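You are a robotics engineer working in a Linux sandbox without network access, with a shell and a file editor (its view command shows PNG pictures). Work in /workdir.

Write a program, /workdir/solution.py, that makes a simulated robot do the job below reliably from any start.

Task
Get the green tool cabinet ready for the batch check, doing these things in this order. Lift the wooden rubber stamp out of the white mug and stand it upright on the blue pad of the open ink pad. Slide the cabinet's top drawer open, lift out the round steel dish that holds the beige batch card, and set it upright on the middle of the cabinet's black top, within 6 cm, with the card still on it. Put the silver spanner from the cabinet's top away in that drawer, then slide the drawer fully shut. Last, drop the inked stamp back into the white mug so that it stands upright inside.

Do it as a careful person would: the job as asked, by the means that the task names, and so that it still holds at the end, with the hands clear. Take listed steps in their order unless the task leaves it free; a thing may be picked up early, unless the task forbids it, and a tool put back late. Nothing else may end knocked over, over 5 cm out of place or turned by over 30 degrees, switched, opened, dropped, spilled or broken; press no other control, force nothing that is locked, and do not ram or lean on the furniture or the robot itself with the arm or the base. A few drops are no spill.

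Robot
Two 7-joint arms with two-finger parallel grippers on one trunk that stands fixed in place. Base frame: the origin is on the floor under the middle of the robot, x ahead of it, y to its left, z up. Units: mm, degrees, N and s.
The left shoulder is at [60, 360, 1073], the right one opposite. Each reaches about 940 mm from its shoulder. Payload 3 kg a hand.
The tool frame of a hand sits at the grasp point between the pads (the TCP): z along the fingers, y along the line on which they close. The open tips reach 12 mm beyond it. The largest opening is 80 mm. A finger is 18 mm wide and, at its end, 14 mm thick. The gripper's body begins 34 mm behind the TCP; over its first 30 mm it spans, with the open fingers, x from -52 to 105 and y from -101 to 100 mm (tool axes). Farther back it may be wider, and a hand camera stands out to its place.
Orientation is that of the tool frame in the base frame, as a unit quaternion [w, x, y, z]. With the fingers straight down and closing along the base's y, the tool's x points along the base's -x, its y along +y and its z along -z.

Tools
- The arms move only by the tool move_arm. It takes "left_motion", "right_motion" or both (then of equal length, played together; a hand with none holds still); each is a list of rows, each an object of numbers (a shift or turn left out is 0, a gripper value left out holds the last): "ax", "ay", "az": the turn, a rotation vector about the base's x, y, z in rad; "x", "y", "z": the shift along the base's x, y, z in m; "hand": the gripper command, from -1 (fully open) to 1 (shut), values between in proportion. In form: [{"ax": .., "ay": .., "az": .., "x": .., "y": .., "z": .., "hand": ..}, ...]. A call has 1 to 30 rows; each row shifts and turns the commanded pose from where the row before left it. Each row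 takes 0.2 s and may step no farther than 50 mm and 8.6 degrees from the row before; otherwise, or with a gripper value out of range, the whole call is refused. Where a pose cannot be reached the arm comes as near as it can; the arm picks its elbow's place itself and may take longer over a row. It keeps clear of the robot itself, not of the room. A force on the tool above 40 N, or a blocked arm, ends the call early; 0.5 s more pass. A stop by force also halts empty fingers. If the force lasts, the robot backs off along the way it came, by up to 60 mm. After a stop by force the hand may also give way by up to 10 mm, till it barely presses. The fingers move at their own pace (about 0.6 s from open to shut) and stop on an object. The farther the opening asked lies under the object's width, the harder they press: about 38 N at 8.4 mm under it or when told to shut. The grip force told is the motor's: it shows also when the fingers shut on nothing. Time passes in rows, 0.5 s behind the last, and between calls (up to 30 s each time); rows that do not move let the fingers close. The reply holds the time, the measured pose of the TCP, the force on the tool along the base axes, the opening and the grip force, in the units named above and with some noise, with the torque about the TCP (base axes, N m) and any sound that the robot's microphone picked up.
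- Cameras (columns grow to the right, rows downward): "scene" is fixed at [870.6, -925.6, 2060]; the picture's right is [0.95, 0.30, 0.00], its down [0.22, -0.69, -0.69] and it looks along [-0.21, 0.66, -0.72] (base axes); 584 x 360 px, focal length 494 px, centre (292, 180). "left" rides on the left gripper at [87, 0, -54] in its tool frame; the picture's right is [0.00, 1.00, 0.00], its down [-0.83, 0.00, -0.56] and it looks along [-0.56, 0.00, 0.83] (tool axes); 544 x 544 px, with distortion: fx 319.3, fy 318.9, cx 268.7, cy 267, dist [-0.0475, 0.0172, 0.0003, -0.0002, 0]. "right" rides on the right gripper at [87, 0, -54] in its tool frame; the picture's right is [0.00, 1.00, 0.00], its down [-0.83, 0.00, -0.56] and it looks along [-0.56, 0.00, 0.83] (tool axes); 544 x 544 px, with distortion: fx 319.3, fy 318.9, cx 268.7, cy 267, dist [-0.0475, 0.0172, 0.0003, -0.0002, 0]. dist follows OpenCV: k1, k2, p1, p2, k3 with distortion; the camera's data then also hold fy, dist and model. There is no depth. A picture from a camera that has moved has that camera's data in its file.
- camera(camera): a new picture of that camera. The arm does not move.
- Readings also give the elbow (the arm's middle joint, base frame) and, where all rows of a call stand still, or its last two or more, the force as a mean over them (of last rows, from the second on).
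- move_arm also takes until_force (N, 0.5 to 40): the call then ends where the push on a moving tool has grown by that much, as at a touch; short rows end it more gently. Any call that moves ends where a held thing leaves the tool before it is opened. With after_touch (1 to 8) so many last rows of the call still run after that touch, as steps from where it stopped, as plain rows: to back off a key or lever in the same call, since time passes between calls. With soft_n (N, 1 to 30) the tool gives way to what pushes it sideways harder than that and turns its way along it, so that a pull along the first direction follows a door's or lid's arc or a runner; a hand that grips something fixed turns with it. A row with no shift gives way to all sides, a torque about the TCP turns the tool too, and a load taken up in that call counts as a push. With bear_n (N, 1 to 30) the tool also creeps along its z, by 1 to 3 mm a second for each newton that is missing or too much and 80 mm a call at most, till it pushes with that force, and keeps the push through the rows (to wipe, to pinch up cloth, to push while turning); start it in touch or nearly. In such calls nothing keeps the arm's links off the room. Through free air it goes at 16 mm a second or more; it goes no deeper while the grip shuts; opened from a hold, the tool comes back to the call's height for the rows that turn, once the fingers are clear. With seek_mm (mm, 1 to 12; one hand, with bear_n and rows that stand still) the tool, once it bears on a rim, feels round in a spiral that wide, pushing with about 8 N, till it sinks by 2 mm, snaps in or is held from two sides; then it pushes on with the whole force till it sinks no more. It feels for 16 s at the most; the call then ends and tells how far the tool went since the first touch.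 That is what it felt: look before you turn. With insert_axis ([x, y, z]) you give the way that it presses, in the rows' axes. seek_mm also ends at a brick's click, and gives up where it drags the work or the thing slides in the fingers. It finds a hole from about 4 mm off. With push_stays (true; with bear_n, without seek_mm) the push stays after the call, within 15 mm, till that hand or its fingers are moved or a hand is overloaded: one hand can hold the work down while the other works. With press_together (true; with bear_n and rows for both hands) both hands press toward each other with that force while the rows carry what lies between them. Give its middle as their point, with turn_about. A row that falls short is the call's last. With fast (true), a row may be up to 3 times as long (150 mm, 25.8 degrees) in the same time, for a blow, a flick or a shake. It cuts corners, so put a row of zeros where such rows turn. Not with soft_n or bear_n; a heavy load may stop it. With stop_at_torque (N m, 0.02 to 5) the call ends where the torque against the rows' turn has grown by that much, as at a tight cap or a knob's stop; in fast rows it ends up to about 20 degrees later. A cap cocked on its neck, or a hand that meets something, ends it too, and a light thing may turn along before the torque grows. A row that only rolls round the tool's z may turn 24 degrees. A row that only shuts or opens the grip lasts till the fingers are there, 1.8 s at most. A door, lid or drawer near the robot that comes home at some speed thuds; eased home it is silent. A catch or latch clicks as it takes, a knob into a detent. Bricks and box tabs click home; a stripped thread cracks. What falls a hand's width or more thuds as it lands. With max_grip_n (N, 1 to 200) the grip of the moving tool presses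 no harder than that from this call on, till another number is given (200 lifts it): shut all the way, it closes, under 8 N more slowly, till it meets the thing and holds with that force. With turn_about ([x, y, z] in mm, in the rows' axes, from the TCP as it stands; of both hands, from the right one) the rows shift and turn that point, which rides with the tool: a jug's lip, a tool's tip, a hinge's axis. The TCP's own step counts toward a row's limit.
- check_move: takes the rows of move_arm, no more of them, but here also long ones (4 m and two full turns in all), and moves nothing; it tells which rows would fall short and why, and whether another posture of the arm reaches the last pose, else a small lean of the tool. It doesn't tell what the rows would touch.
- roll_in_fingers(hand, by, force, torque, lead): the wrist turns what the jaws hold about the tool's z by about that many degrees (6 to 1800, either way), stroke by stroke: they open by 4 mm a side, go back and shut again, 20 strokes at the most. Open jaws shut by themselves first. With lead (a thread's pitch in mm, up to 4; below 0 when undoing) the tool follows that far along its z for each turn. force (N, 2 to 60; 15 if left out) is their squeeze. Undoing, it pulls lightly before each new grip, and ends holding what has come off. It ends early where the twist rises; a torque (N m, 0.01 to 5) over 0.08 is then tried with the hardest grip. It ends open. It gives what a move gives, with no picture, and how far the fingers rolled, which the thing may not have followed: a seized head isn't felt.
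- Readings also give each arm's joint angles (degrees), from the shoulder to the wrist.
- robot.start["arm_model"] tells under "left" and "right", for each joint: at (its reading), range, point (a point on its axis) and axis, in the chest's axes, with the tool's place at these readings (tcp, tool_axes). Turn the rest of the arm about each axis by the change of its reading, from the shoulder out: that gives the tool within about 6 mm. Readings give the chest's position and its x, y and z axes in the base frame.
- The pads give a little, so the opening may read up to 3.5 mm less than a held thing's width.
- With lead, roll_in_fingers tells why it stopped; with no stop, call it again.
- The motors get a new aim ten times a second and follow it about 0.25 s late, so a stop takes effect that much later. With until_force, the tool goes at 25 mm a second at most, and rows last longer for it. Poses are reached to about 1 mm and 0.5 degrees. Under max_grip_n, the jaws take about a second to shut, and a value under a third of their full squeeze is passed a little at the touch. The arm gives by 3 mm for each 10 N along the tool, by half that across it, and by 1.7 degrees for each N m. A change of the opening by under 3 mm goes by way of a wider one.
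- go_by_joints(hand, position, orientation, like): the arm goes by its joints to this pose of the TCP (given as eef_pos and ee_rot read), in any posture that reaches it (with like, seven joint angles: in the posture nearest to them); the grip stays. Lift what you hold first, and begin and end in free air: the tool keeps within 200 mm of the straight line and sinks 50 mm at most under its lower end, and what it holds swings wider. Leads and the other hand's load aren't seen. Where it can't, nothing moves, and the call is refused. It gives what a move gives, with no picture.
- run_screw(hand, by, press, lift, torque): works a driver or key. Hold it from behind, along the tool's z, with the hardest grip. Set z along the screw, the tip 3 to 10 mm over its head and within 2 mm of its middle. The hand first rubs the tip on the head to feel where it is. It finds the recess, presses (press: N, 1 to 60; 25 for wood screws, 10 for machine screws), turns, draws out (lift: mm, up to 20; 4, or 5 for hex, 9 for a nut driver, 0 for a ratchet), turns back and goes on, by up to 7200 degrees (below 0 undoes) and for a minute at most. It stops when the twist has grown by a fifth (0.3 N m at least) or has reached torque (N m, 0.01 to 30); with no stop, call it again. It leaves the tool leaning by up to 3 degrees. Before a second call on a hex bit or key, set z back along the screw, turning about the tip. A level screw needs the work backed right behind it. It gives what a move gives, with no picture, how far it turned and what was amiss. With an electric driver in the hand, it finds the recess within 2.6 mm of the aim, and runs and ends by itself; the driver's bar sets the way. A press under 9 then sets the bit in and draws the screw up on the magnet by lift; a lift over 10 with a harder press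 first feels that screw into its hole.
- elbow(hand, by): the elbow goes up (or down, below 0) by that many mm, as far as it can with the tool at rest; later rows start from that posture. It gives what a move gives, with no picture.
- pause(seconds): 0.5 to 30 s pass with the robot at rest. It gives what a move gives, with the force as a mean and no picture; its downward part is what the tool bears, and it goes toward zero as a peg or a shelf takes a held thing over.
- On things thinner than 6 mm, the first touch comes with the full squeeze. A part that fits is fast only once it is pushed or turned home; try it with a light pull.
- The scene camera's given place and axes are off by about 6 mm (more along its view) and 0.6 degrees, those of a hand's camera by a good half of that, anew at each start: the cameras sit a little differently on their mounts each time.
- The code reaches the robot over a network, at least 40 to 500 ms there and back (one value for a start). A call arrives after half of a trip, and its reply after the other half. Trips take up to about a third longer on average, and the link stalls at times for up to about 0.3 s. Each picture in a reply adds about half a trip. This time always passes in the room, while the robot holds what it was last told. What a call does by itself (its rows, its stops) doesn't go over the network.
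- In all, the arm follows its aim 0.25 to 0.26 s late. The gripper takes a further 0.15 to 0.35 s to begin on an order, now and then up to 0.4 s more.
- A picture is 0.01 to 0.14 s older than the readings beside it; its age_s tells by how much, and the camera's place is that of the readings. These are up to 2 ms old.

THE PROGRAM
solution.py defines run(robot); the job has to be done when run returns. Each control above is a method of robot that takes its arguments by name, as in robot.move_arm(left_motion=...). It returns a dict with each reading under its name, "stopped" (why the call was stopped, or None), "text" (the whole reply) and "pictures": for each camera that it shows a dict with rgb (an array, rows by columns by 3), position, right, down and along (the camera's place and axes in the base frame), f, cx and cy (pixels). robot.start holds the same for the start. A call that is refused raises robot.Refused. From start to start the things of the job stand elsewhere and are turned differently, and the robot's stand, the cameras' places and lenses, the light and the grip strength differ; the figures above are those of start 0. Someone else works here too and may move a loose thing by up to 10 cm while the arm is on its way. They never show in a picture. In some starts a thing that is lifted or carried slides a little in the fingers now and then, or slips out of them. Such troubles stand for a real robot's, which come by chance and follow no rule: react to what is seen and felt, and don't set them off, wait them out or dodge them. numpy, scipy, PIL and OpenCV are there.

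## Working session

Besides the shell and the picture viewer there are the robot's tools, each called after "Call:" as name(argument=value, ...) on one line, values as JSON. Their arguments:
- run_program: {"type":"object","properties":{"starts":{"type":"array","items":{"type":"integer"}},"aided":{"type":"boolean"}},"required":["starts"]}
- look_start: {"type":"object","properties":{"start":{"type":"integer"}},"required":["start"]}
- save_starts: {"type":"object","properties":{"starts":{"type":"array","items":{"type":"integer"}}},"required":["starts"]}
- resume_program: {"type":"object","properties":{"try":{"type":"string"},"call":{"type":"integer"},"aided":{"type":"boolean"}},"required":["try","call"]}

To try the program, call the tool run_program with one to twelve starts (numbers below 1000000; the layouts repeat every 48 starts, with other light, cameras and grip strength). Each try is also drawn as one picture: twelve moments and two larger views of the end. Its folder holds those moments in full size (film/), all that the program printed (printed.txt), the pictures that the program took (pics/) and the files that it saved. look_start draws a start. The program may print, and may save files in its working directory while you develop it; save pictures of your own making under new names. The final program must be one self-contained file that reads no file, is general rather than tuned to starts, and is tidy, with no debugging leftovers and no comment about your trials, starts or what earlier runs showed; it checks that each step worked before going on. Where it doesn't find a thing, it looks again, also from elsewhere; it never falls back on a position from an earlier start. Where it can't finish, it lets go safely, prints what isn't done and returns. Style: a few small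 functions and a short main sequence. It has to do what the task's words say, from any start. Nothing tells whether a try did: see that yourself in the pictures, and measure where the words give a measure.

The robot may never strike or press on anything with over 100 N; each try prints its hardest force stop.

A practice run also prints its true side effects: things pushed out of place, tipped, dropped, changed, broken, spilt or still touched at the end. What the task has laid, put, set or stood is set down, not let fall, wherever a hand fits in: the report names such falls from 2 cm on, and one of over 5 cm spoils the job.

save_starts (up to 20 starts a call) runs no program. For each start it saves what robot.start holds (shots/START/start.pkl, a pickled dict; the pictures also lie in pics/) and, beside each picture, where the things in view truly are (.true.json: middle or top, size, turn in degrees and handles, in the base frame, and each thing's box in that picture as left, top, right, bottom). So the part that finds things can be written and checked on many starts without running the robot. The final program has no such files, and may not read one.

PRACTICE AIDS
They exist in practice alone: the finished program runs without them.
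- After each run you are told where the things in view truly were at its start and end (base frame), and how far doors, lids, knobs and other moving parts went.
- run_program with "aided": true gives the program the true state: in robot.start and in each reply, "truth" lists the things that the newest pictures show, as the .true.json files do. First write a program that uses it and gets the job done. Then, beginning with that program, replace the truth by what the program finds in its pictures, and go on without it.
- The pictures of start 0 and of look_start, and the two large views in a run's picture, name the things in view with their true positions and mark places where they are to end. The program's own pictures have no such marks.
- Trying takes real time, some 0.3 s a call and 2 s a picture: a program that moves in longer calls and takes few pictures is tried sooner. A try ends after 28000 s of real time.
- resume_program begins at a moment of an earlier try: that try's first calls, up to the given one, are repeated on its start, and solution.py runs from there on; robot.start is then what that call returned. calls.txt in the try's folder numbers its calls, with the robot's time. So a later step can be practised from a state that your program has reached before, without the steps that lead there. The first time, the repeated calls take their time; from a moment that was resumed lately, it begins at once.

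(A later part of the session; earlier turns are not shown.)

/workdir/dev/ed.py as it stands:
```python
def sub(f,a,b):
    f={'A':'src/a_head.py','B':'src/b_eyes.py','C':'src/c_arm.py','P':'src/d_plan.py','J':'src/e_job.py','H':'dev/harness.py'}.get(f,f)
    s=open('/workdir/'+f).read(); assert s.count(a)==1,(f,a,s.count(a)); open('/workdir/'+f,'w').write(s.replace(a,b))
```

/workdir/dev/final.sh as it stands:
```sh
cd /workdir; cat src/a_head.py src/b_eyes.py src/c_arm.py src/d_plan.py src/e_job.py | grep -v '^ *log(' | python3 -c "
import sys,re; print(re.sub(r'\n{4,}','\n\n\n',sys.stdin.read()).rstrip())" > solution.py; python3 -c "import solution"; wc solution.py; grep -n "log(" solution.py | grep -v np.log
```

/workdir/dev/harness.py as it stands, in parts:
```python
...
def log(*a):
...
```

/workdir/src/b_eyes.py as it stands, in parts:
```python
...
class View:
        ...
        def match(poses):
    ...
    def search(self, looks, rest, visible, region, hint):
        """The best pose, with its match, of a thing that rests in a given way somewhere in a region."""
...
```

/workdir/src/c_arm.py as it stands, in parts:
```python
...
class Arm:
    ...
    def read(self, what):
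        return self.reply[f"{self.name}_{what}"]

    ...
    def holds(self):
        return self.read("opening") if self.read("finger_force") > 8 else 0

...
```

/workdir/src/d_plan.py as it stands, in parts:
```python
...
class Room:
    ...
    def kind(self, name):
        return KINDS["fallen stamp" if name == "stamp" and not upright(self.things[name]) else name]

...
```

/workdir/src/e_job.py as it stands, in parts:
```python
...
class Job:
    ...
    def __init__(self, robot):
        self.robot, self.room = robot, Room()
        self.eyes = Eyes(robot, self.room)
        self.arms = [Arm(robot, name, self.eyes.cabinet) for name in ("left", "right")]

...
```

```bash
cd /workdir && sed -n 255,400p runs/051_start29/log.txt | cut -c1-210
```

```text
#170 camera left
   see dish! 0.74 [  2   0 960] y120 err [ 0.8 -1.5  0. ]
   see mug! 0.67 [ -63 -173  960] y0 err [ 4.3 -2.   0. ]
   see pad 0.78 [153 138 974] y28 err [-0.2 -0.7  0. ]
   see stamp! 0.85 [150 137 974] y25 err [-1.2 -1.1  0. ]
plan stamp 30.8 left True knob
#171 316.2 L move 1  [-260.    -0.2 1369.3] F [0 0 0] w 37.9 q [  4 -30   0 105  -6  99  48]
#172 318.1 L go_b 0  [  78.4  137.3 1220. ] F [0 0 0] w 37.9 q [-20  10 -15  84   3  86  35]
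#173 319.4 L move 3  [ 141.4  136.9 1134.4] F [ 0 -1 -1] w 37.9 q [-26  22 -10  80   4  79  34]
#174 camera left
   see pad 0.95 [153 138 974] y29 err [-0.3 -0.2  0. ]
   see stamp! 1.05 [153 138 974] y29 err [ 2.  -0.2  0. ]
#175 321.9 L move 5  [ 151.6  136.5 1063.9] F [ 0  0 -1] w 37.9 q [-26  25 -11  85   5  70  37]
#176 324.3 L move 9 4 [ 154.4  138.4 1044.1] F [-1  0  0] w 37.9 q [-26  27 -11  86   5  68  38]
#177 325.3 L move 1  [ 154.5  138.4 1044.1] F [-1  0  0] w 29.3 q [-26  27 -11  86   5  68  38]
#178 327.1 L move 6  [ 154.6  137.8 1126.3] F [ 0  0 -1] w 29.3 q [-26  25 -11  76   5  80  38]
      off [1.5 0.2 3.8] lean 0
#179 camera left
   held stamp! 0.95 [ 153  136 1055] y28 err [ 2.1 -0.3 -0.6]
   see pad 0.91 [154 137 974] y28 err [ 0.3 -1.1  0. ]
#180 329.0 L move 2  [ 154.9  138.6 1125.5] F [0 0 0] w 29.3 q [-22  16 -13  93  -2  59  42]
      off [1.8 1.  3. ] lean 14
#181 330.1 L move 1  [ 155.1  138.6 1125.9] F [-1  0  0] w 50.2 q [-22  16 -13  93  -3  58  42]
#182 331.7 L move 1  [ 155.1  138.6 1125.8] F [0 0 0] w 0.0 q [-22  16 -13  93  -3  58  42]
plan DROP [ 153  138 1122] y-149 t165
#183 332.9 L move 1  [ 155.1  138.6 1125.8] F [0 0 0] w 36.0 q [-22  16 -13  93  -3  58  42]
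#184 333.7 L move 1  [ 155.1  138.6 1125.8] F [0 0 1] w 36.0 q [-22  16 -13  93  -3  58  42]
      off [2.  1.  3.3] lean 14
#185 334.8 L move 3  [  82.2  136.2 1222.9] F [ 0  0 -2] w 36.0 q [-19   2 -12  97  -7  68  45]
      off [ 4.2 -1.4  2.9] lean 14
#186 336.3 L go_b 0  [ -76.9  138.5 1369.4] F [ 1  1 -1] w 36.0 q [-29 -17   1  94  -2  94  16]
#187 camera left
   see dish 0.87 [  3   1 960] y120 err [ 1.4 -0.9  0. ]
   see mug! 0.27 [ -63 -171  960] y-1 err [ 4. -0.  0.]
   see pad 0.63 [153 139 974] y28 err [-0.2  0.2  0. ]
   see stamp! 0.84 [174 105 976] y31 t89 err [-0.4 -0.9  0. ] true [174 106 976] y31 t90 tilt 89
#188 339.6 L go_b 0  [ -70.4   97.9 1349.4] F [0 0 0] w 36.0 q [-26  -9   1  87   0 102   0]
#189 343.1 R go_b 0  [-479.6  -22.7 1369.6] F [0 0 0] w 0.1 q [64 -9  3 96 -5 62 10]
#190 camera right
   see dish 0.68 [  4   1 960] y120 err [ 2.6 -0.7  0. ]
   see mug! 0.69 [ -62 -171  960] y1 err [ 5.4 -0.7  0. ] WRONG true [ -67 -171  960] y0 tilt 0
   see pad 0.40 [156 139 974] y24 err [2.6 0.6 0. ]
   see stamp 0.78 [174 104 976] y35 t89 err [-0.8 -2.1  0. ] true [174 106 976] y31 t90 tilt 89
plan stamp -177.7 left False T
plan relay stamp -9.3 left T
#191 350.6 R go_b 0  [-869.4 -694.9 1349.9] F [0 0 0] w 0.1 q [-23  -9  -2  87   0 102   0]
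#192 351.8 L move 1  [ -70.6   98.1 1349.8] F [1 0 0] w 53.9 q [-26  -9   1  87   0 102   0]
#193 353.5 L go_b 0  [  77.7   63.6 1220.5] F [1 0 1] w 53.9 q [ -8  25 -23  62   1 104  33]
#194 354.8 L move 3  [ 132.    63.8 1132. ] F [0 1 0] w 53.9 q [-12  35 -22  60   3  96  31]
#195 camera left
   see pad 0.80 [153 138 974] y30 err [-0.1 -0.3  0. ]
   see stamp! 1.00 [173 106 976] y31 t89 err [-1.4 -0.4  0. ] true [174 106 976] y31 t90 tilt 89
#196 358.3 L move 8  [ 159.3   84.  1003.6] F [-1  0  0] w 53.9 q [-14  40 -21  70   5  81  30]
#197 360.9 L move 9 4 [158.1  83.4 981.3] F [0 1 0] w 53.9 q [-14  41 -21  73   5  78  30] stopped in row 9 (left hand): touch
#198 362.3 L move 1  [157.6  83.8 984.3] F [-4 -2  6] w 19.3 q [-13  40 -21  74   5  77  30]
#199 364.7 L move 9  [ 157.6   86.2 1120.3] F [ 0  0 -2] w 18.2 q [-16  41 -22  53   4  98  29]
#200 camera left
   held stamp! 0.53 [ 176  103 1110] y21 t92 err [-5.6 -0.4 -4. ] WRONG true [ 181  103 1114] y17 t97 tilt 97
#201 372.2 L move 30  [ -67.   190.8 1119. ] F [ 1  0 -1] w 16.2 q [ -21   -9  -18  119    8   83 -178]
#202 camera left
   held stamp! 0.46 [ -99  185 1103] y173 t82 err [ -3.3   2.4 -17.7] WRONG true [ -95  183 1120] y177 t97 tilt 98
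#203 374.2 L move 3  [ -67.2  189.3 1090. ] F [0 0 0] w 16.3 q [ -21   -8  -19  123    8   79 -178]
#204 379.7 L move 26 3 [-63.3 190.2 983.3] F [-1  1  0] w 16.3 q [ -20    0  -19  131   12   64 -183] stopped in row 22 (left hand): touch
early 4.4680835903980665
#205 380.9 L move 1  [-63.3 190.2 983.2] F [-1  0  0] w 37.3 q [ -20    0  -19  131   12   64 -183]
#206 382.5 L move 5  [ -65.1  186.9 1099.6] F [0 0 1] w 37.3 q [ -20   -8  -19  121    8   80 -178]
      off [-1.8 -3.3 -0.4] lean 17
#207 383.2 L move 1  [ -39.8  202.8 1133.3] F [ 0  0 -1] w 37.3 q [ -21   -4  -21  112    9   86 -180]
#208 camera left
   see stamp! 1.00 [-92 182 976] y177 t89 err [2.2 2.4 0. ] true [-94 180 976] y177 t90 tilt 89
plan stamp 24.9 left False knob
#209 386.4 L move 1  [ -39.9  202.9 1133.3] F [ 0 -1  0] w 39.7 q [ -21   -4  -21  112    9   86 -180]
#210 387.4 L move 2  [ -38.5  206.5 1220.2] F [1 0 0] w 39.7 q [ -21   -4  -21  100    9   99 -178]
#211 389.7 L go_b 0  [ -87.6  293.7 1220.3] F [0 1 1] w 39.7 q [ -59  -19   -2  118   27   90 -110]
#212 390.9 L move 2  [ -88.3  295.4 1134.6] F [0 1 0] w 39.7 q [ -58  -18   -3  129   27   79 -116]
#213 camera left
   see dish 0.44 [  1   4 960] y121 err [-0.7  1.9  0. ]
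   see pad 0.59 [ 80 169 974] y-30 err [-0.6  3.1  0. ]
   see stamp! 1.03 [-95 183 976] y177 t89 err [-0.8  3.1  0. ] true [-94 180 976] y177 t90 tilt 89
#214 394.3 L move 9  [ -90.   245.9 1006.3] F [ 0  0 -1] w 39.7 q [ -54  -12    2  143   34   59 -120]
#215 396.7 L move 9 4 [-94.3 247.2 980.3] F [0 1 0] w 39.7 q [ -54  -10    1  145   36   56 -123]
#216 397.9 L move 1  [-94.3 247.2 980.2] F [0 1 0] w 29.5 q [ -54  -10    1  145   36   56 -123]
#217 400.2 L move 9  [ -94.7  247.7 1118.6] F [0 0 0] w 29.5 q [ -56  -20    1  134   30   75 -112]
#218 camera left
   held stamp! 0.68 [ -96  181 1109] y-171 t85 err [-0.2  1.7 -3.4] true [ -96  180 1112] y179 t87 tilt 89
   see dish 0.46 [  1   3 960] y121 err [-0.6  1.   0. ]
#219 406.6 L move 24  [-110.5  122.7 1119.4] F [0 0 0] w 29.5 q [-70   7  29 109  30 112  34]
      off [-3.6 -0.4 -1.5] lean 56
#220 camera left
   held stamp! 0.68 [-116  122 1050] y-42 t4 err [-3.7  0.5 -1.1]
#221 409.2 L move 6  [-113.2  123.9 1123.1] F [ 0  1 -1] w 29.5 q [-78 -18  28 134  57  91  47]
#222 camera left
   held stamp! 0.71 [-111  126 1053] y-15 t5 err [-1.1  1.7 -2.3] true [-109  124 1055] y-17 t5 tilt 7
   see dish 0.34 [  2   3 960] y120 err [1.1 0.7 0. ]
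   see mug 0.75 [ -64 -168  960] y-2 err [3.1 2.3 0. ]
#223 414.6 L move 18  [-107.5  118.2 1121.6] F [-1  1  0] w 29.5 q [-59  20  54  98 -33 128 -24]
#224 camera left
   held stamp! 0.73 [-112  122 1051] y-150 err [ 3.9  2.8 -2.9] WRONG true [-116  119 1054] y-151 t6 tilt 4
#225 417.4 L move 8  [-114.2  114.3 1121.6] F [ 0  0 -1] w 29.5 q [-57 -25  50 139 -44  72 -71]
      off [-2.9  0.1 -2.7] lean 60
#226 camera left
   held stamp! 0.69 [-115  122 1051] y149 err [-0.7  2.8 -1.6]
   see pad 1.09 [ 79 169 974] y-29 err [-1.2  2.3  0. ]
#227 420.5 L move 8  [-107.8  115.7 1122.1] F [ 0  0 -1] w 29.5 q [-62  22  57  98 -34 129 -20]
      off [-3.3  0.  -2.2] lean 60
#228 camera left
   held stamp! 0.70 [-110  120 1051] y-149 err [ 0.2  1.5 -2.6]
#229 422.2 L move 2  [-109.5  115.3 1123. ] F [-1  0  0] w 29.5 q [-62  21  57  98 -34 130 -21]
      off [-3.1 -0.4 -1.7] lean 60
#230 427.4 L move 23 3 [-115.9  115.2 1029.6] F [1 0 0] w 29.5 q [-61  26  55 106 -34 120 -14] stopped in row 21 (left hand): touch
early -1.0528107167420337
#231 428.5 L move 1  [-116.   115.3 1029.6] F [0 0 0] w 36.7 q [-61  26  55 106 -34 120 -14]
#232 429.7 L move 3  [-116.5  117.3 1100.8] F [0 1 0] w 36.7 q [-61  20  56 102 -32 126 -20]
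#233 431.2 L move 4  [ -48.1    3.7 1140.3] F [0 0 0] w 36.7 q [-32  46  48  56 -46 148 -20]
#234 camera left
   see stamp! 1.03 [-121  119  960] y-152 err [-0.8  1.1  0. ]
plan stamp 30.8 left True knob
#235 434.2 L move 1  [ -48.2    4.1 1140.4] F [0 0 1] w 37.8 q [-32  46  48  56 -46 148 -20]
#236 435.1 L move 2  [ -49.2    5.1 1218.4] F [0 1 0] w 37.8 q [-19  50  39  32 -60 160 -39]
#237 438.4 L go_b 0  [-121.3  119.2 1219.5] F [0 0 0] w 37.8 q [ -23  -24   -2  122   -1   82 -132]
#238 439.4 L move 2  [-122.3  118.8 1139.9] F [ 0 -1  2] w 37.8 q [ -22  -24   -2  133   -1   71 -131]
#239 camera left
   see stamp! 1.05 [-119  121  960] y-149 err [0.6 2.8 0. ]
#240 441.9 L move 5  [-120.7  122.6 1054.2] F [0 1 0] w 37.8 q [ -22  -20   -3  143   -2   57 -129]
#241 444.3 L move 9 4 [-117.9  118.1 1026.8] F [0 0 0] w 37.8 q [ -22  -17   -3  144   -1   53 -129]
#242 445.8 L move 1  [-117.8  118.1 1026.8] F [0 0 0] w 32.5 q [ -22  -17   -3  144   -1   53 -129]
#243 446.9 L move 3 4 [-120.4  122.2 1028.4] F [ 0  0 -1] w 32.5 q [ -24  -18   -2  145   -1   53 -130]
#244 448.1 L move 1  [-120.2  122.1 1028.4] F [0 0 1] w 29.7 q [ -24  -18   -2  145   -1   54 -130]
#245 450.1 L move 7  [-111.6  122.5 1120.6] F [0 0 0] w 29.4 q [ -23  -22   -3  134   -1   68 -130]
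#246 camera left
   held stamp! 0.90 [-113  124 1052] y-151 err [ 0.5  2.6 -0.8]
#247 456.1 L move 24  [ -64.1  -69.1 1138.6] F [ 0  1 -1] w 29.4 q [-26   1  17 107   0  72  37]
#248 457.1 L move 2  [ -62.8  -68.5 1138.8] F [ 0  0 -1] w 29.4 q [-28  -3  14 114  15  63  27]
#249 458.3 L move 1  [ -62.9  -68.4 1138.8] F [0 0 0] w 50.5 q [-28  -3  14 114  15  63  27] heard: thud
#250 459.6 L move 1  [ -62.9  -68.4 1138.7] F [0 0 0] w 0.0 q [-28  -3  14 114  15  63  27]
plan DROP [ -63  -70 1138] y-178 t166
#251 460.8 L move 1  [ -62.9  -68.4 1138.7] F [0 0 0] w 36.1 q [-28  -3  14 114  15  63  27]
#252 461.6 L move 1  [ -62.9  -68.4 1138.7] F [0 0 0] w 36.1 q [-28  -3  14 114  15  63  27]
#253 462.6 L move 2  [ -63.6  -68.8 1219.1] F [ 1  0 -1] w 36.1 q [-27  -4  14 103  14  75  30]
#254 464.7 L go_b 0  [-293.4  -69.7 1370.1] F [0 0 0] w 36.1 q [ 15 -24   0 100  -7  99  58]
#255 camera left
   see dish 0.72 [  2   2 960] y120 err [ 0.5 -0.1  0. ]
   see mug! 0.67 [ -63 -172  960] y1 err [ 3.3 -0.5  0. ]
   see pad 0.94 [ 79 167 974] y-29 err [-1.1  1.   0. ]
   see stamp! 0.75 [-142  -36  976] y-49 t89 err [-0.3 -1.4  0. ] true [-142  -34  976] y132 t90 tilt 89
plan stamp 18.4 left False knob
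```

View /workdir/runs/051_start29/film.png

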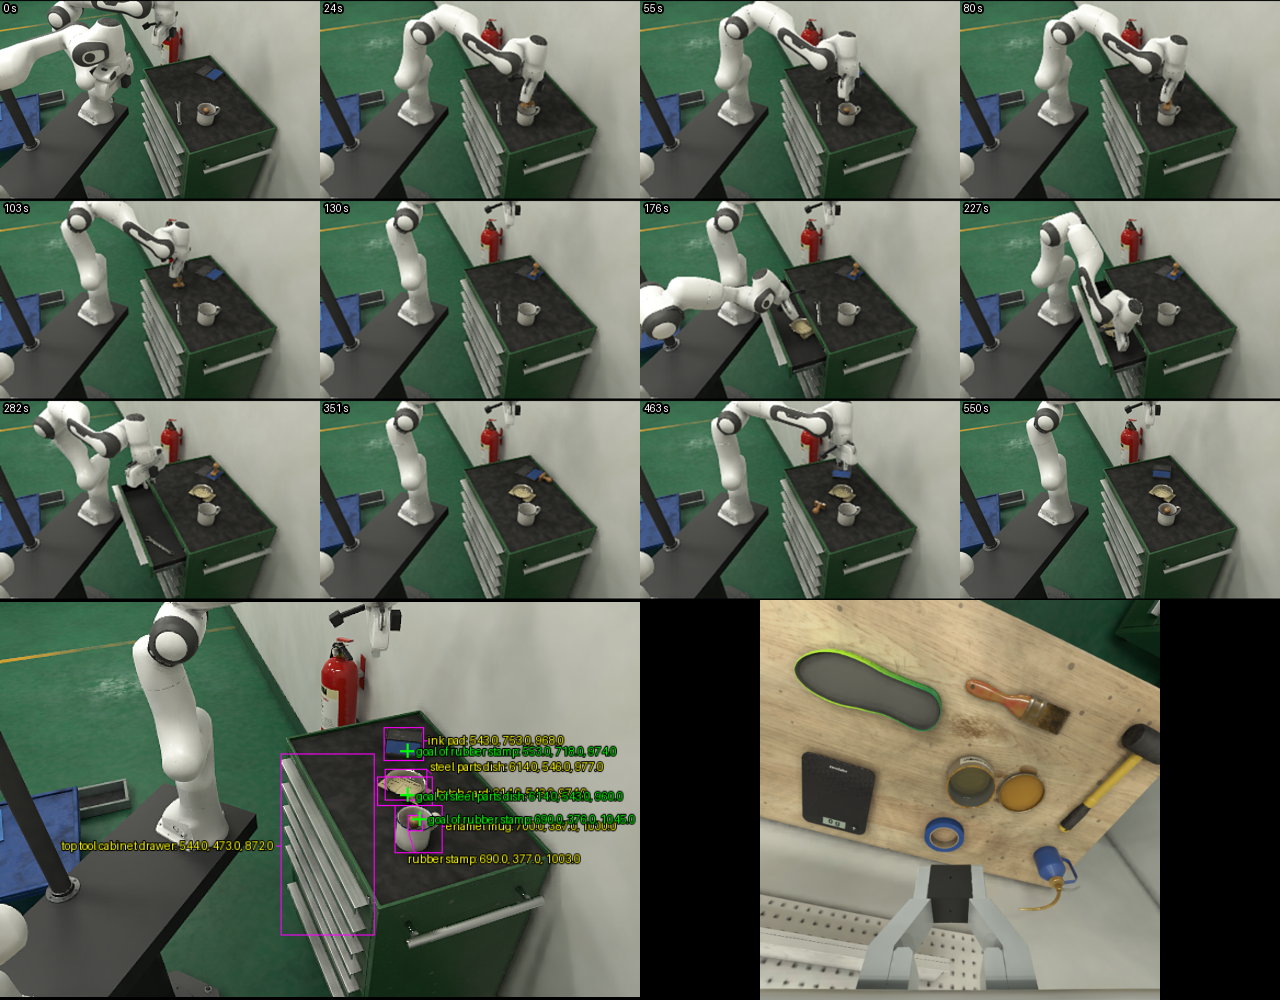

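```bash
cd /workdir && sed -n 264,470p runs/051_start20/log.txt | grep -v "see dish\|see pad\|see mug" | cut -c1-190
```

```text
plan DROP [-110  200 1125] y-105 t153
#187 370.9 R move 1  [-110.7  199.9 1125.6] F [ 0  0 -1] w 36.0 q [ 24  47  29  48   5  84 -76]
#188 371.7 R move 1  [-110.7  199.9 1125.6] F [0 0 0] w 36.0 q [ 24  47  29  48   5  84 -76]
#189 372.9 R move 3  [-147.3  200.  1219.8] F [0 0 1] w 36.0 q [ 23  42  30  42   6  94 -74]
#190 376.2 R go_b 0  [-716.4 -244.  1350.2] F [0 0 0] w 36.0 q [-26  -9   1  87   0 102   0]
#191 379.1 L go_b 0  [-340.4  200.6 1370.3] F [ 0  0 -1] w 35.5 q [ 28   0  17  74  -8 106  88]
#192 camera left
   see stamp! 0.65 [-198  159  982] y-88 t81 err [-6.2  1.4  6.5] WRONG true [-192  158  975] y93 t84 tilt 84
plan stamp 30.8 left False knob
#193 384.9 L move 1  [-340.2  200.6 1370.3] F [1 1 1] w 38.5 q [ 28   0  17  74  -8 106  88]
#194 389.9 L go_b 0  [-339.   117.5 1220.5] F [0 0 0] w 38.5 q [ 61  21  -9  71 -32 108 -92]
#195 390.9 L move 2  [-339.6  116.8 1135.2] F [-1  1  1] w 38.5 q [ 60  20  -8  84 -31  98 -86]
#196 camera left
   see stamp! 0.75 [-192  154  977] y-87 t80 err [-0.8 -3.8  1.5] true [-192  158  975] y93 t84 tilt 84
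plan stamp 30.8 left False knob
#197 395.0 L move 1  [-339.4  116.8 1134.4] F [-1  1  0] w 38.5 q [ 60  20  -8  84 -31  98 -86]
#198 396.1 L move 2  [-340.5  119.4 1218.7] F [ 1  0 -1] w 38.5 q [ 60  21  -7  72 -32 108 -92]
#199 397.6 L go_b 0  [-333.1  149.8 1220. ] F [0 0 0] w 38.5 q [ 60   2  -7  98 -34  87 -75]
#200 398.5 L move 2  [-333.6  149.6 1136.8] F [-1  0  0] w 38.5 q [ 58   3  -7 108 -35  78 -69]
#201 camera left
   see stamp! 0.75 [-192  155  977] y-87 t80 err [-0.4 -3.1  1.3] true [-192  158  975] y93 t84 tilt 84
#202 402.6 L move 10  [-255.6  151.5 1014.1] F [ 0 -1  0] w 38.5 q [ 52   8 -10 120 -42  57 -65]
#203 404.9 L move 9 4 [-254.9  153.4  990.5] F [0 0 0] w 38.5 q [ 52  10 -10 121 -44  55 -62]
#204 406.1 L move 1  [-254.8  153.5  990.7] F [-1  0  0] w 29.8 q [ 52  10 -10 121 -44  55 -62]
#205 408.1 L move 10  [-224.9  153.2 1053.2] F [0 1 0] w 0.0 q [ 49   6 -10 118 -42  59 -69] stopped in row 7 (left hand): the held thing left the tool; the commanded pose is now the measure
      off [-51.8   0.7 -66.7] lean 36
#206 409.2 L move 1  [-225.5  152.8 1053. ] F [0 0 0] w 37.1 q [ 49   6 -10 118 -42  59 -69]
#207 410.1 L move 2  [-225.9  153.1 1100. ] F [ 0  0 -1] w 37.1 q [ 49   3  -9 115 -40  64 -73]
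#208 411.5 L move 3  [-225.3  151.9 1219.7] F [1 0 0] w 37.1 q [ 49   0  -8 102 -37  78 -82]
#209 416.4 L go_b 0  [-422.6  153.8 1370.6] F [1 0 0] w 37.1 q [ 57  13  -4  56  -9 112  95]
#210 camera left
   see stamp! 0.34 [-252  150  957] y176 err [-26.8  -8.5 -35.7] WRONG true [-225  159  993] y101 t144 tilt 144
#211 421.4 L go_b 0  [  77.8  550.  1350.3] F [0 0 0] w 37.1 q [-23  -9  -1  88   0 102   0]
#212 424.7 R go_b 0  [-422.2  152.9 1369.8] F [0 0 0] w 36.0 q [ 37 -18   1  96   2  93  -8]
#213 camera right
   see stamp! 0.35 [-257  157  965] y-164 t9 err [-31.9  -2.1 -27.4] WRONG true [-225  159  993] y101 t144 tilt 144
#214 429.1 R go_b 0  [-717.8 -244.4 1349.9] F [ 0 -1 -1] w 36.0 q [-26  -9   0  87   0 102   0]
REFUSED go_by_joints it found no way there; nothing moved
#216 432.6 L move 14  [-332.2  125.2 1369.5] F [ 1 -1  0] w 37.1 q [ 19  25  42  42 -20 117 107]
#217 camera left
   see stamp! 0.47 [-241  147  964] y176 t17 err [-15.6 -11.3 -28.7] WRONG true [-225  159  993] y101 t144 tilt 144
#218 437.7 L go_b 0  [  77.7  549.7 1350.9] F [ 0 -1  0] w 37.1 q [-25  -9   0  88   0 102   0]
#219 439.5 R go_b 0  [-377.1 -107.4 1369.8] F [0 0 0] w 36.0 q [ -6   0  17  80   7  82 -20]
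#220 camera right
   see stamp! 0.10 [-232  132  988] y-165 t80 err [ -7.4 -26.8  -4.5] WRONG true [-225  159  993] y101 t144 tilt 144
#221 443.4 R go_b 0  [-717.7 -243.9 1350.5] F [-1  1  0] w 36.0 q [-23  -9  -2  87   0 102   0]
#222 446.0 L go_b 0  [-279.9  128.1 1370.3] F [0 0 0] w 37.1 q [ 31   0   9  81 -13  82  36]
#223 camera left
   see stamp! 0.15 [-237  144  955] y-168 err [-12.6 -14.4 -37.1] WRONG true [-225  159  993] y101 t144 tilt 144
#224 450.6 L go_b 0  [  78.   549.5 1350.4] F [-1  1  0] w 37.1 q [-24 -10  -1  88   0 102   0]
#225 452.3 R go_b 0  [-414.6 -163.1 1369.3] F [ 0 -1 -1] w 36.0 q [ -7   1  10  79  13  84 -37]
#226 camera right
   see stamp! 0.06 [-212  169  964] y-57 t47 err [ 13.3   9.8 -28.2] WRONG true [-225  159  993] y101 t144 tilt 144
#227 456.3 R go_b 0  [-718.1 -244.1 1350. ] F [ 0  0 -1] w 36.0 q [-21  -9  -4  87   0 102   0]
#228 459.6 L go_b 0  [-230.1  199.7 1370.1] F [0 0 0] w 37.1 q [ 28   2   5  72  -8 104  76]
#229 camera left
   see stamp! 0.70 [-220  155  975] y96 t48 err [  4.8  -4.2 -17.8] WRONG true [-225  159  993] y101 t144 tilt 144
plan stamp 30.8 left False knob
#230 465.9 L move 1  [-229.7  200.  1370. ] F [0 1 0] w 39.1 q [ 28   2   5  72  -8 104  76]
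#231 472.3 L go_b 0  [-316.7  141.7 1220.6] F [0 1 1] w 39.1 q [  53   42   -3   38  -34  140 -162]
#232 473.6 L move 3  [-313.4  104.6 1133.2] F [1 1 0] w 39.1 q [  51   50   -2   37  -32  134 -157]
#233 camera left
   see stamp! 0.47 [-249  154  976] y37 t43 err [-24.4  -4.6 -16.3] WRONG true [-225  159  993] y101 t144 tilt 144
#234 476.0 L move 1  [-324.6  113.3 1153.4] F [0 0 0] w 39.1 q [  52   48   -2   38  -32  136 -157]
#235 camera left
   see stamp! 0.63 [-265  131 1011] y-159 t127 err [-40.2 -28.2  18.7] WRONG true [-225  159  993] y101 t144 tilt 144
plan stamp -36.7 left False knob
plan relay stamp 26.8 left T
#236 483.6 L move 1  [-324.7  113.6 1153.6] F [ 0  0 -1] w 32.9 q [  52   48   -2   38  -32  136 -157]
#237 484.5 L move 2  [-328.7  143.7 1219.3] F [0 1 0] w 32.9 q [  55   42   -7   40  -31  140 -161]
#238 488.6 L go_b 0  [-194.7  184.8 1220.1] F [-1  0  0] w 32.9 q [ 44  -9 -27 114  38  67 -18]
#239 489.5 L move 1  [-194.2  184.  1185.5] F [ 1 -1  0] w 32.9 q [ 44  -8 -27 118  40  64 -22]
#240 camera left
   see stamp! 0.69 [-228  149  974] y106 t41 err [ -2.7  -9.8 -18.7] WRONG true [-225  159  993] y101 t144 tilt 144
plan stamp 30.8 left False knob
#241 494.8 L move 1  [-194.4  184.1 1185.5] F [0 0 0] w 38.8 q [ 44  -8 -27 118  40  64 -22]
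#242 495.5 L move 1  [-192.9  183.5 1222.6] F [0 0 0] w 38.8 q [ 44  -9 -26 113  38  67 -18]
      off [ 2.3 -0.8  2.6] lean 41
#243 500.0 L go_b 0  [-236.2  182.6 1219.9] F [0 0 0] w 38.8 q [  42    0  -11   96    1   87 -178]
#244 501.1 L move 2  [-236.6  182.9 1135.6] F [0 0 0] w 38.8 q [  41    0  -10  108    1   75 -178]
#245 camera left
   see stamp! 0.71 [-228  159  972] y-79 t27 err [ -3.5   0.7 -20.5] WRONG true [-225  159  993] y101 t144 tilt 144
plan stamp 30.8 left False knob
#246 506.1 L move 1  [-236.8  183.  1135.5] F [ 0 -1  0] w 38.8 q [  41    0  -10  108    1   75 -178]
#247 507.2 L move 2  [-234.7  184.6 1219.5] F [ 0 -1 -1] w 38.8 q [  40    0  -10   97    1   87 -178]
#248 512.1 L go_b 0  [-258.5  167.1 1220.1] F [ 0  1 -1] w 38.8 q [ 36 -13   0 118 -11  55   0]
#249 513.1 L move 2  [-259.6  165.7 1135.3] F [-1  1  0] w 38.8 q [ 35 -10   1 127 -13  43   2]
#250 camera left
   see stamp! 0.68 [-242  162  960] y-171 t4 err [-17.2   2.9 -33.1] WRONG true [-225  159  993] y101 t144 tilt 144
plan stamp 3.5 right True knob
#251 521.9 L move 2  [-258.2  167.5 1219.7] F [0 0 0] w 38.8 q [ 35 -13   1 118 -11  55  -1]
#252 524.6 L go_b 0  [  78.3  549.3 1349.8] F [0 0 0] w 38.8 q [-24  -9  -1  88   0 102   0]
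#253 525.9 R move 1  [-717.1 -244.3 1349.7] F [0 0 0] w 38.2 q [-21  -9  -4  87  -1 102   1]
#254 528.4 R go_b 0  [-275.   222.1 1220.3] F [0 0 0] w 38.2 q [ 28  -3  27 108 -42  63  76]
#255 529.4 R move 2  [-275.5  222.  1138.1] F [0 1 0] w 38.2 q [ 28   0  27 116 -48  56  85]
#256 camera right
   see stamp! 0.46 [-253  159  967] y165 t37 err [-28.   -0.2 -25.4] WRONG true [-225  159  993] y101 t144 tilt 144
#257 532.9 R move 2  [-323.2  285.4 1159.2] F [0 0 1] w 38.2 q [ 31  -7  31 120 -42  61  87]
#258 camera right
   see stamp! 0.40 [-258  170  970] y174 t42 err [-33.3  10.8 -22.8] WRONG true [-225  159  993] y101 t144 tilt 144
#259 536.5 R move 2  [-321.9  283.9 1221. ] F [0 0 0] w 38.2 q [ 31  -9  31 113 -38  67  80]
#260 539.3 R go_b 0  [-717.4 -244.2 1350.1] F [0 0 1] w 38.2 q [-25  -9   0  87   0 102   0]
#261 542.4 L go_b 0  [-471.6  162.1 1369.6] F [ 0  0 -1] w 38.8 q [ 57  13   2  56  -9 113 101]
#262 camera left
   see stamp! 0.32 [-256  154  961] y-173 t5 err [-31.3  -4.4 -31.4] WRONG true [-225  159  993] y101 t144 tilt 144
#263 547.2 L go_b 0  [  78.3  549.2 1350.6] F [ 0  0 -1] w 38.8 q [-25  -9   0  87   0 102   0]
#264 549.8 R go_b 0  [-472.3  162.  1370. ] F [0 0 0] w 38.2 q [ 38 -26   0 102   1  95  -7]
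#265 camera right
   see stamp! 0.31 [-257  154  963] y-170 t8 err [-32.5  -4.4 -29.8] WRONG true [-225  159  993] y101 t144 tilt 144
#266 554.0 R go_b 0  [-718.1 -244.5 1350.1] F [0 1 0] w 38.2 q [-24  -9  -1  87   0 102   0]
REFUSED go_by_joints it found no way there; nothing moved
#268 557.6 L move 14  [-373.   121.6 1366.3] F [0 0 0] w 38.8 q [ 19  25  46  44 -20 116 116]
      off [ 0.1  0.4 -3.7] lean 0
#269 camera left
   see stamp! 0.42 [-249  164  972] y-149 t25 err [-23.9   5.  -20.7] WRONG true [-225  159  993] y101 t144 tilt 144
#270 563.4 L go_b 0  [  78.2  549.3 1349.5] F [0 0 0] w 38.8 q [-28 -10   3  88   1 102   0]
#271 565.1 R go_b 0  [-376.6 -108.2 1370. ] F [ 1 -1  0] w 38.2 q [ -4   0  15  80   7  82 -21]
#272 camera right
   see stamp! 0.10 [-234  131  989] y-164 t78 err [ -9.3 -27.7  -3.9] WRONG true [-225  159  993] y101 t144 tilt 144
#273 569.4 R go_b 0  [-716.2 -244.4 1349.8] F [ 0  0 -1] w 38.2 q [-21  -9  -3  87   0 102   0]
#274 572.9 L go_b 0  [-279.8  128.6 1370.4] F [-1  0  0] w 38.8 q [ 25  -1  15  81 -13  81  36]
#275 camera left
   see stamp! 0.11 [-238  145  956] y-160 err [-13.4 -13.3 -36.1] WRONG true [-225  159  993] y101 t144 tilt 144
#276 578.0 L go_b 0  [  78.1  548.  1350. ] F [0 0 0] w 38.8 q [-24  -9   0  88   0 102   0]
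#277 580.4 R go_b 0  [-414.6 -162.5 1369.3] F [0 0 0] w 38.2 q [ -6   0   8  80  13  83 -37]
#278 camera right
   see stamp! 0.04 [-218  131  986] y-133 t74 err [  6.7 -27.4  -6.9] WRONG true [-225  159  993] y101 t144 tilt 144
#279 585.0 R go_b 0  [-716.5 -244.3 1349.8] F [0 0 1] w 38.2 q [-26  -9   1  87   0 102   0]
#280 587.6 L go_b 0  [-230.   198.2 1369.7] F [ 0 -1  1] w 38.8 q [ 20   2  14  72  -9 104  76]
#281 camera left
   see stamp! 0.69 [-218  155  971] y96 t54 err [  7.2  -3.9 -21.6] WRONG true [-225  159  993] y101 t144 tilt 144
plan stamp 30.8 left False knob
#282 593.9 L move 1  [-230.   199.8 1370.4] F [0 0 0] w 38.8 q [ 20   2  14  72  -9 105  77]
#283 596.2 L go_b 0  [-333.   148.9 1220.5] F [ 0 -1 -1] w 38.8 q [ 71  50 -43  38 -18 140   7]
#284 597.5 L move 3  [-329.6  118.4 1132.9] F [1 0 0] w 38.8 q [ 69  55 -40  41 -13 133  14]
#285 camera left
   see stamp! 0.09 [-216  156  967] y-83 t45 err [  9.   -2.3 -25.2] WRONG true [-225  159  993] y101 t144 tilt 144
#286 599.9 L move 1  [-333.6  123.7 1153. ] F [0 0 0] w 38.8 q [ 69  54 -40  39 -14 135  13]
#287 camera left
   see stamp! 0.12 [-215  157  965] y-82 t42 err [ 10.4  -1.4 -27.2] WRONG true [-225  159  993] y101 t144 tilt 144
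#288 602.4 L move 2  [-337.4  149.6 1220.1] F [0 0 0] w 38.8 q [ 71  49 -42  39 -18 140   8]
#289 605.2 L go_b 0  [-447.9  155.3 1370.5] F [-1  0  0] w 38.8 q [ 59  14  -4  55  -9 112  98]
#290 camera left
   see stamp! 0.34 [-255  155  963] y-173 t6 err [-29.8  -4.2 -29.7] WRONG true [-225  159  993] y101 t144 tilt 144
#291 609.9 L go_b 0  [  77.5  549.8 1350.1] F [ 0 -1 -1] w 38.8 q [-24 -10  -1  88   0 102   0]
#292 612.6 R go_b 0  [-447.3  154.8 1369.8] F [-1 -1  0] w 38.2 q [ 38 -22   0  99   1  93  -7]
#293 camera right
   see stamp! 0.33 [-256  152  963] y179 t5 err [-31.4  -7.  -29.6] WRONG true [-225  159  993] y101 t144 tilt 144
#294 616.9 R go_b 0  [-716.7 -244.5 1350.2] F [0 0 0] w 38.2 q [-24  -8  -1  87   0 102   0]
REFUSED go_by_joints it found no way there; nothing moved
#296 620.4 L move 14  [-354.4  121.2 1368.3] F [0 1 1] w 38.8 q [ 21  27  43  40 -21 118 110]
#297 camera left
   see stamp! 0.45 [-248  166  966] y-152 t27 err [-23.1   7.1 -26.3] WRONG true [-225  159  993] y101 t144 tilt 144
#298 625.1 L go_b 0  [  78.2  549.8 1350.1] F [-1 -1  0] w 38.8 q [-26 -10   0  88   0 102   0]
#299 626.8 R go_b 0  [-375.6 -107.1 1369.8] F [0 0 0] w 38.2 q [ -5   0  16  80   7  82 -20]
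#300 camera right
```

```bash
cd /workdir && python3 - <<'E'
import glob,re
for f in sorted(glob.glob('runs/04[89]_*/log.txt')+glob.glob('runs/05[01]_*/log.txt')):
    L=open(f).read().split('\n')
    for i,l in enumerate(L):
        m=re.match(r'plan (relay )?stamp (\S+) .* ([LWT])$',l)
        if m and not L[i+1].startswith('plan'):
            ws=[]
            for k in L[i+1:]:
                if k.startswith('plan'): break
                w=re.search(r' w (\S+) q',k)
                if w and (not ws or abs(ws[-1]-float(w[1]))>.35): ws.append(float(w[1]))
            print(f[5:16],m[2],m[3],ws)
E
```

```text
048_start11 -66.4 L [79.2]
048_start11 -66.5 L [79.2, 73.8, 76.9]
048_start13 20.1 T [33.7, 16.5, 31.4]
048_start13 7.5 T [32.9, 16.8, 32.5]
048_start2/ -37.9 L [50.0, 77.2, 61.4, 76.3]
048_start20 26.8 W [46.1]
048_start20 23.3 T [46.1, 16.8, 32.9]
048_start20 24.5 L [49.8, 77.2, 61.5, 76.5]
048_start20 19.7 T [53.9]
048_start20 18.0 T [32.8]
048_start20 20.5 T [32.8]
048_start21 5.5 T [48.7, 16.5, 31.4]
048_start25 -39.9 T [32.8, 16.6, 31.5]
048_start25 -171.9 T [49.9, 0.0]
048_start40 26.8 T [32.9, 16.5, 33.8]
048_start40 26.8 T [33.0, 16.6, 0.2, 31.1]
048_start40 22.2 L [79.4, 62.7, 77.8]
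048_start42 8.8 T [33.6, 16.4, 36.4]
048_start42 26.8 T [33.0]
048_start42 26.8 T [33.0, 0.0, 31.0, 39.2]
048_start42 26.8 T [39.2, 33.0]
048_start42 26.8 W [46.0]
048_start42 26.8 T [33.1]
048_start42 26.8 W [46.1]
048_start42 26.8 T [33.0]
048_start42 26.8 W [46.1]
048_start42 26.8 T [32.8]
048_start42 26.8 W [45.8]
048_start42 26.8 T [32.9]
048_start42 26.8 W [46.2]
048_start42 26.8 T [33.0]
048_start42 26.8 W [46.0]
048_start42 26.8 T [33.1]
049_start20 26.8 L [77.1, 61.4]
049_start25 26.8 T [33.0, 16.6]
050_start21 26.8 T [33.5, 16.7, 31.7]
050_start40 -38.9 L [77.1, 72.1, 61.4, 75.6]
051_start11 5.0 T [33.0, 16.7, 17.2, 30.9]
051_start13 2.6 L [77.1, 62.6, 62.0, 76.4]
051_start13 26.8 T [33.1, 16.9, 39.3]
051_start2/ 13.6 T [33.3, 16.2, 34.2]
051_start20 26.8 T [32.9]
051_start29 -9.3 T [0.1, 53.9, 19.3, 18.2, 16.2, 37.3]
051_start42 6.0 T [33.0, 16.4, 31.5]
051_start47 26.7 T [33.1, 16.9, 31.5]
051_start47 -196.2 L [35.9, 0.0]
051_start47 10.3 L [79.0, 62.8, 77.8]
051_start47 -190.9 T [0.0]
051_start47 23.3 L [79.4, 62.8, 77.0]
```

```bash
cd /workdir && python3 - <<'E'
import sys; sys.path.insert(0,'dev')
from ed import sub
sub('P','def __init__(self, grips, outline, opening, width, sag, carry, hub=0):','def __init__(self, grips, outline, opening, widths, sag, carry, hub=0):')
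sub('P','''        self.outline, self.opening, self.width = outline, opening, width
''','''        self.outline, self.opening = outline, opening
        self.widths = widths                            # the ranges in which the fingers hold it, and it alone
''')
sub('P','opening=38, width=(24, 33),','opening=38, widths=[(24, 33)],')
sub('P','opening=39, width=(14, 68),','opening=39, widths=[(14, 18), (24, 33), (57, 63.5)],')
sub('P','opening=24, width=(0.5, 8),','opening=24, widths=[(0.5, 8)],')
sub('P','opening=26, width=(2, 16),','opening=26, widths=[(2, 16)],')
sub('J','''        low, high = self.room.kind(name).width
        return low < arm.holds() < high
''','''        return any(low < arm.holds() < high for low, high in self.room.kind(name).widths)
''')
E
grep -n "\.width\b" src/*.py dev/*.py | head; grep -n "self.holding" src/e_job.py
```

```text
dev/pure_v1.py:669:        self.outline, self.opening, self.width = outline, opening, width
dev/pure_v1.py:1000:        low, high = self.room.kind(name).width
dev/pure_v2.py:678:        self.outline, self.opening, self.width = outline, opening, width
dev/pure_v2.py:1010:        low, high = self.room.kind(name).width
dev/pure_v3.py:690:        self.outline, self.opening, self.width = outline, opening, width
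dev/pure_v3.py:1022:        low, high = self.room.kind(name).width
dev/rake.py:26:        end=180*k; grips=np.array([at(x=(-77,76)[k],z=1.2+tip_depth(45))@hand_down(end,45,180)]); kind.opening=42; kind.width=(6,33); pasts=range(34,8,-2)
81:                    and arm.grip(0) and self.holding(arm, name)):
83:                if self.holding(arm, name):
99:        return self.holding(arm, name)
139:            if early < self.room.kind(name).sag and self.holding(arm, name):
146:        if self.holding(arm, name):
156:            if not self.holding(arm, name):
```

```bash
cd /workdir && sed -i 's/widths=\[(14, 18), (24, 33), (57, 63.5)\]/widths=[(14, 18.5), (24, 33), (57, 64)]/' src/d_plan.py && sh dev/final.sh && cp solution.py dev/pure_v4.py && rm -rf src_bak7 && cp -r src src_bak7 && diff dev/pure_v3.py solution.py | grep '^>' | cut -c1-175; python3 -m pyflakes solution.py 2>&1 | head
```

```text
 1317  8963 70058 solution.py
python3.13: No module named pyflakes
```

```bash
cd /workdir && which diff; python3 - <<'E'
import difflib,ast
a=open('dev/pure_v3.py').read().split('\n'); b=open('solution.py').read().split('\n')
for l in difflib.unified_diff(a,b,n=0,lineterm=''):
    if not l.startswith('@@'): print(l[:170])
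src=open('solution.py').read(); t=ast.parse(src)
import re
names=[n.name for n in ast.walk(t) if isinstance(n,(ast.FunctionDef,ast.ClassDef))]+[x.id for n in t.body if isinstance(n,ast.Assign) for x in ast.walk(n.targets[0]) if isinstance(x,ast.Name)]
print('unused:',[n for n in names if len(re.findall(r'\b'+n+r'\b',src))<2])
E
```

```text
/bin/diff
--- 
+++ 
+CROWN = ring(44, -280, 8)                       # the far end of the wrist
-    """Points on the outside of the two fingers."""
+    """Points on the outside of the two fingers, for each opening."""
-    return np.array([[x, side * (opening / 2 + y), z] for x, side, (y, z) in product((-9, 0, 9), (-1, 1), profile)])
+    shut = np.array([[x, side * (y + 0.01), z] for x, side, (y, z) in product((-9, 0, 9), (-1, 1), profile)])
+    return shut + np.multiply.outer(opening, np.sign(shut) * [0, 0.5, 0])
-        return np.concatenate([placed(poses, HAND), np.stack(under, -2)], -2)
+        return np.concatenate([placed(poses, HAND), placed(poses, CROWN), np.stack(under, -2)], -2)
-            self.reply = self.robot.move_arm(**{self.name + "_motion": [{"hand": 1 - opening / 40}]})
+            self.reply = self.robot.move_arm(**{self.name + "_motion": [{"hand": float(1 - opening / 40)}]})
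-        """Ease the open fingers round a thing; if their backs brush against something, narrow them and go on."""
+        """Ease the open fingers round a thing; if their backs brush against something, narrow them and go on.
+        Returns the way left."""
-        return left < 4.5
+        return left
-        return self.within_reach(shifted(pose, [min(WALL - 160 - pose[0, 3], 0), 0, 0]))
+        return self.off_the_wall(shifted(pose, [min(WALL - 160 - pose[0, 3], 0), 0, 0]))
-        swing = unit(unit(ends).sum(0)) * np.linalg.norm(ends, axis=1).mean() + self.shoulder
+        swing = unit(unit(ends).sum(0)) * np.linalg.norm(ends, axis=1).max() + self.shoulder
-    def __init__(self, grips, outline, opening, width, sag, carry, hub=0):
+    def __init__(self, grips, outline, opening, widths, sag, carry, hub=0):
-        self.outline, self.opening, self.width = outline, opening, width
+        self.outline, self.opening = outline, opening
+        self.widths = widths                            # the ranges in which the fingers hold it, and it alone
+
+
+def fallen_grips():
+    """Grips, with their costs, for the fallen stamp: at its knob, and across its block's thickness, width or length."""
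+    for azimuth, side, lean, roll, skew in grid(range(0, 360, 90), (0, -13, 13), range(45, 136, 15), (0, 180), (0, -27, 27)):
+        yield at(z=KNOB - 1) @ hand_down(azimuth + side, lean) @ at(0, 0, -5, roll + skew), (abs(side) + abs(skew)) / 4
+    for end, azimuth, side, roll, skew in grid((0, 180), range(90, 271, 15), (0, -14, 14), (-90, 90), (0, -14, 14)):
+        yield at(yaw=end) @ at(23, 0, 9.5) @ hand_down(azimuth, 90 + side, roll + skew) @ at(z=-4), 4 + (abs(side) + abs(skew)) / 4
+    for end, skew, lean, roll in grid(range(0, 360, 90), (0, -14, 14), range(90, 175, 12), (0, 180)):
+        yield at(yaw=end) @ at(4 if end % 180 else 21, 0, 9.5) @ turn("x", skew) @ hand_down(180, lean, roll) @ at(z=-2), 4 + abs(skew) / 4
+
+
+def at_block(grips):
+    return grips[..., 2, 3] < KNOB / 2
+
+
+def stamp_opening(grips, at_knob):
+    """How wide the fingers open for each grip of the stamp."""
+    return np.where(at_block(grips), 2 * abs(grips[..., :3, 1]) @ BASE + 17, at_knob).clip(0, 80)
+
+
+def clears_stamp(grip):
+    """Whether the open hand fits round the stamp at a grip."""
+    half = stamp_opening(grip, 39) / 2
+    hand = [box(-20, 20, -100, 100, -99, -34), box(-52, 0, -15, 15, -83, -45),
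+            *[box(-9, 9, *sorted([s * half, s * (half + thick)]), -34, end) for s in (-1, 1) for thick, end in ((14.5, 11), (21, -10))]]
+    return clearance(placed(np.linalg.inv(grip), LOOKS["stamp"].shape[:, :3]), hand) > 1
-                  STAMP_OUTLINE, opening=38, width=(24, 33), sag=14, carry=1116, hub=KNOB),
-    "fallen stamp": Kind([(at(z=KNOB - 1) @ hand_down(azimuth + side, lean) @ at(0, 0, -5, roll + skew), (abs(side) + abs(skew)) / 4)
-                          for azimuth, side, lean, roll, skew
-                          in grid(range(0, 360, 90), (0, -13, 13), range(45, 136, 15), (0, 180), (0, -27, 27))],
-                         STAMP_OUTLINE, opening=39, width=(24, 34), sag=14, carry=1116, hub=KNOB),
+                  STAMP_OUTLINE, opening=38, widths=[(24, 33)], sag=14, carry=1116, hub=KNOB),
+    "fallen stamp": Kind([(grip, cost) for grip, cost in fallen_grips() if clears_stamp(grip)],
+                         STAMP_OUTLINE, opening=39, widths=[(14, 18.5), (24, 33), (57, 64)], sag=14, carry=1116, hub=KNOB),
-                 opening=24, width=(0.5, 8), sag=26, carry=1070),
+                 opening=24, widths=[(0.5, 8)], sag=26, carry=1070),
-                    grid(np.linspace(-87, 87, 7), [-13, 13], [4]), opening=26, width=(2, 16), sag=22, carry=1070)}
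+                    grid(np.linspace(-87, 87, 7), [-13, 13], [4]), opening=26, widths=[(2, 16)], sag=22, carry=1070)}
+
+    def opening(self, name, grips):
+        opening = self.kind(name).opening
+        return stamp_opening(grips, opening) if name == "stamp" else np.full(grips.shape[:-2], opening)
-        tips = placed(tools[:, :3], fingers(self.kind(name).opening))
+        tips = placed(tools[:, :3], fingers(self.opening(name, grips)[good.nonzero()[1], None]))
-        low, high = self.room.kind(name).width
-        return low < arm.holds() < high
+        return any(low < arm.holds() < high for low, high in self.room.kind(name).widths)
-        kind, things, expected = self.room.kind(name), self.room.things, self.room.things[name]
+        opening, things, expected = self.room.opening(name, grip), self.room.things, self.room.things[name]
-        arm.grip(kind.opening)
+        arm.grip(opening)
-            if (arm.move(above, way[2], way[1], step=25) and arm.straddle(way[0], kind.opening)
+            leeway = 10 if name == "stamp" and at_block(grip) else 4.5
+            if (arm.move(above, way[2], way[1], step=25) and arm.straddle(way[0], opening) < leeway
-            self.let_go(arm, name)
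+            self.let_go(arm, name, grip)
-    def let_go(self, arm, name):
-        arm.grip(self.room.kind(name).opening - 2)
+    def let_go(self, arm, name, grip):
+        arm.grip(self.room.opening(name, grip) - 2)
-                above = arm.off_the_wall(arm.in_the_open(shifted(view, aside + [0, 0, heights.pop(0)])))
+                above = arm.in_the_open(shifted(view, aside + [0, 0, heights.pop(0)]))
-                self.let_go(arm, name)
+                self.let_go(arm, name, grip)
-        self.let_go(arm, name)
+        self.let_go(arm, name, grip)
unused: ['run']
```

Call:
run_program(starts=[552,553])

```text
start 552: the program ran to its end; ended at 348 s after 163 calls; force stops 0; side effects: none; picture: runs/052_start552/film.png
truly, at the start (base frame, mm): rubber stamp middle [875.0, -97.0, 1003.0], turned 45.0 degrees; ink pad top [692.0, 338.0, 974.0], turned 38.0 degrees; top tool cabinet drawer middle [685.0, 49.0, 872.0], slid to 0.0 (shut 0.0, open 375.0); tool cabinet top top [755.0, 119.0, 960.0], turned -45.0 degrees; spanner middle [581.0, 113.0, 964.0], turned 60.0 degrees; enamel mug middle [885.0, -86.0, 1000.0], turned 45.0 degrees; ink pad middle [670.0, 367.0, 968.0], turned 38.0 degrees
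truly, at the end (base frame, mm): rubber stamp middle [872.0, -101.0, 1003.0], turned -16.0 degrees; ink pad top [692.0, 338.0, 974.0], turned 38.0 degrees; top tool cabinet drawer middle [685.0, 49.0, 872.0], slid to -0.0 (shut 0.0, open 375.0); steel parts dish middle [755.0, 120.0, 977.0], turned 1.0 degrees; tool cabinet top top [755.0, 119.0, 960.0], turned -45.0 degrees; enamel mug middle [884.0, -85.0, 1000.0], turned 45.0 degrees
truly, parts that move: top tool cabinet drawer slides from 0 (shut) to 375 (open) mm: 0 at the start, 0 to 364.7 on the way, -0 at the end; second tool cabinet drawer slides from 0 (shut) to 375 (open) mm: 0 at the start, 0 to 0 on the way, 0 at the end; third tool cabinet drawer slides from 0 (shut) to 375 (open) mm: 0 at the start, 0 to 0 on the way, 0 at the end; fourth tool cabinet drawer slides from 0 (shut) to 375 (open) mm: 0 at the start, 0 to 0 on the way, 0 at the end

start 553: the program ran to its end; ended at 852 s after 335 calls; force stops 0; side effects: none; picture: runs/052_start553/film.png
truly, at the start (base frame, mm): rubber stamp middle [720.0, -300.0, 1003.0], turned 0.0 degrees; ink pad top [890.0, 102.0, 974.0], turned 73.0 degrees; top tool cabinet drawer middle [719.0, -100.0, 872.0], slid to 0.0 (shut 0.0, open 375.0); tool cabinet top top [818.0, -100.0, 960.0], turned -90.0 degrees; spanner middle [616.0, -170.0, 964.0], turned -83.0 degrees; enamel mug middle [735.0, -300.0, 1000.0], turned 0.0 degrees
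truly, at the end (base frame, mm): rubber stamp middle [889.0, 101.0, 1013.0], turned 73.0 degrees; ink pad top [890.0, 102.0, 974.0], turned 73.0 degrees; top tool cabinet drawer middle [353.0, -100.0, 872.0], slid to 366.4 (shut 0.0, open 375.0); steel parts dish middle [817.0, -107.0, 977.0], turned 120.0 degrees; tool cabinet top top [818.0, -100.0, 960.0], turned -90.0 degrees; spanner middle [608.0, -171.0, 964.0], turned -88.0 degrees; top tool cabinet drawer inside top [443.0, -100.0, 852.0], turned -90.0 degrees; enamel mug middle [735.0, -300.0, 1000.0], turned 0.0 degrees
truly, parts that move: top tool cabinet drawer slides from 0 (shut) to 375 (open) mm: 0 at the start, 0 to 366.6 on the way, 366.4 at the end; second tool cabinet drawer slides from 0 (shut) to 375 (open) mm: 0 at the start, 0 to 0 on the way, 0 at the end; third tool cabinet drawer slides from 0 (shut) to 375 (open) mm: 0 at the start, 0 to 0 on the way, 0 at the end; fourth tool cabinet drawer slides from 0 (shut) to 375 (open) mm: 0 at the start, 0 to 0 on the way, 0 at the end
Stopped: I can't get the spanner to its place. Not done: put the spanner in the drawer; shut the drawer; put the stamp back in the mug
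```

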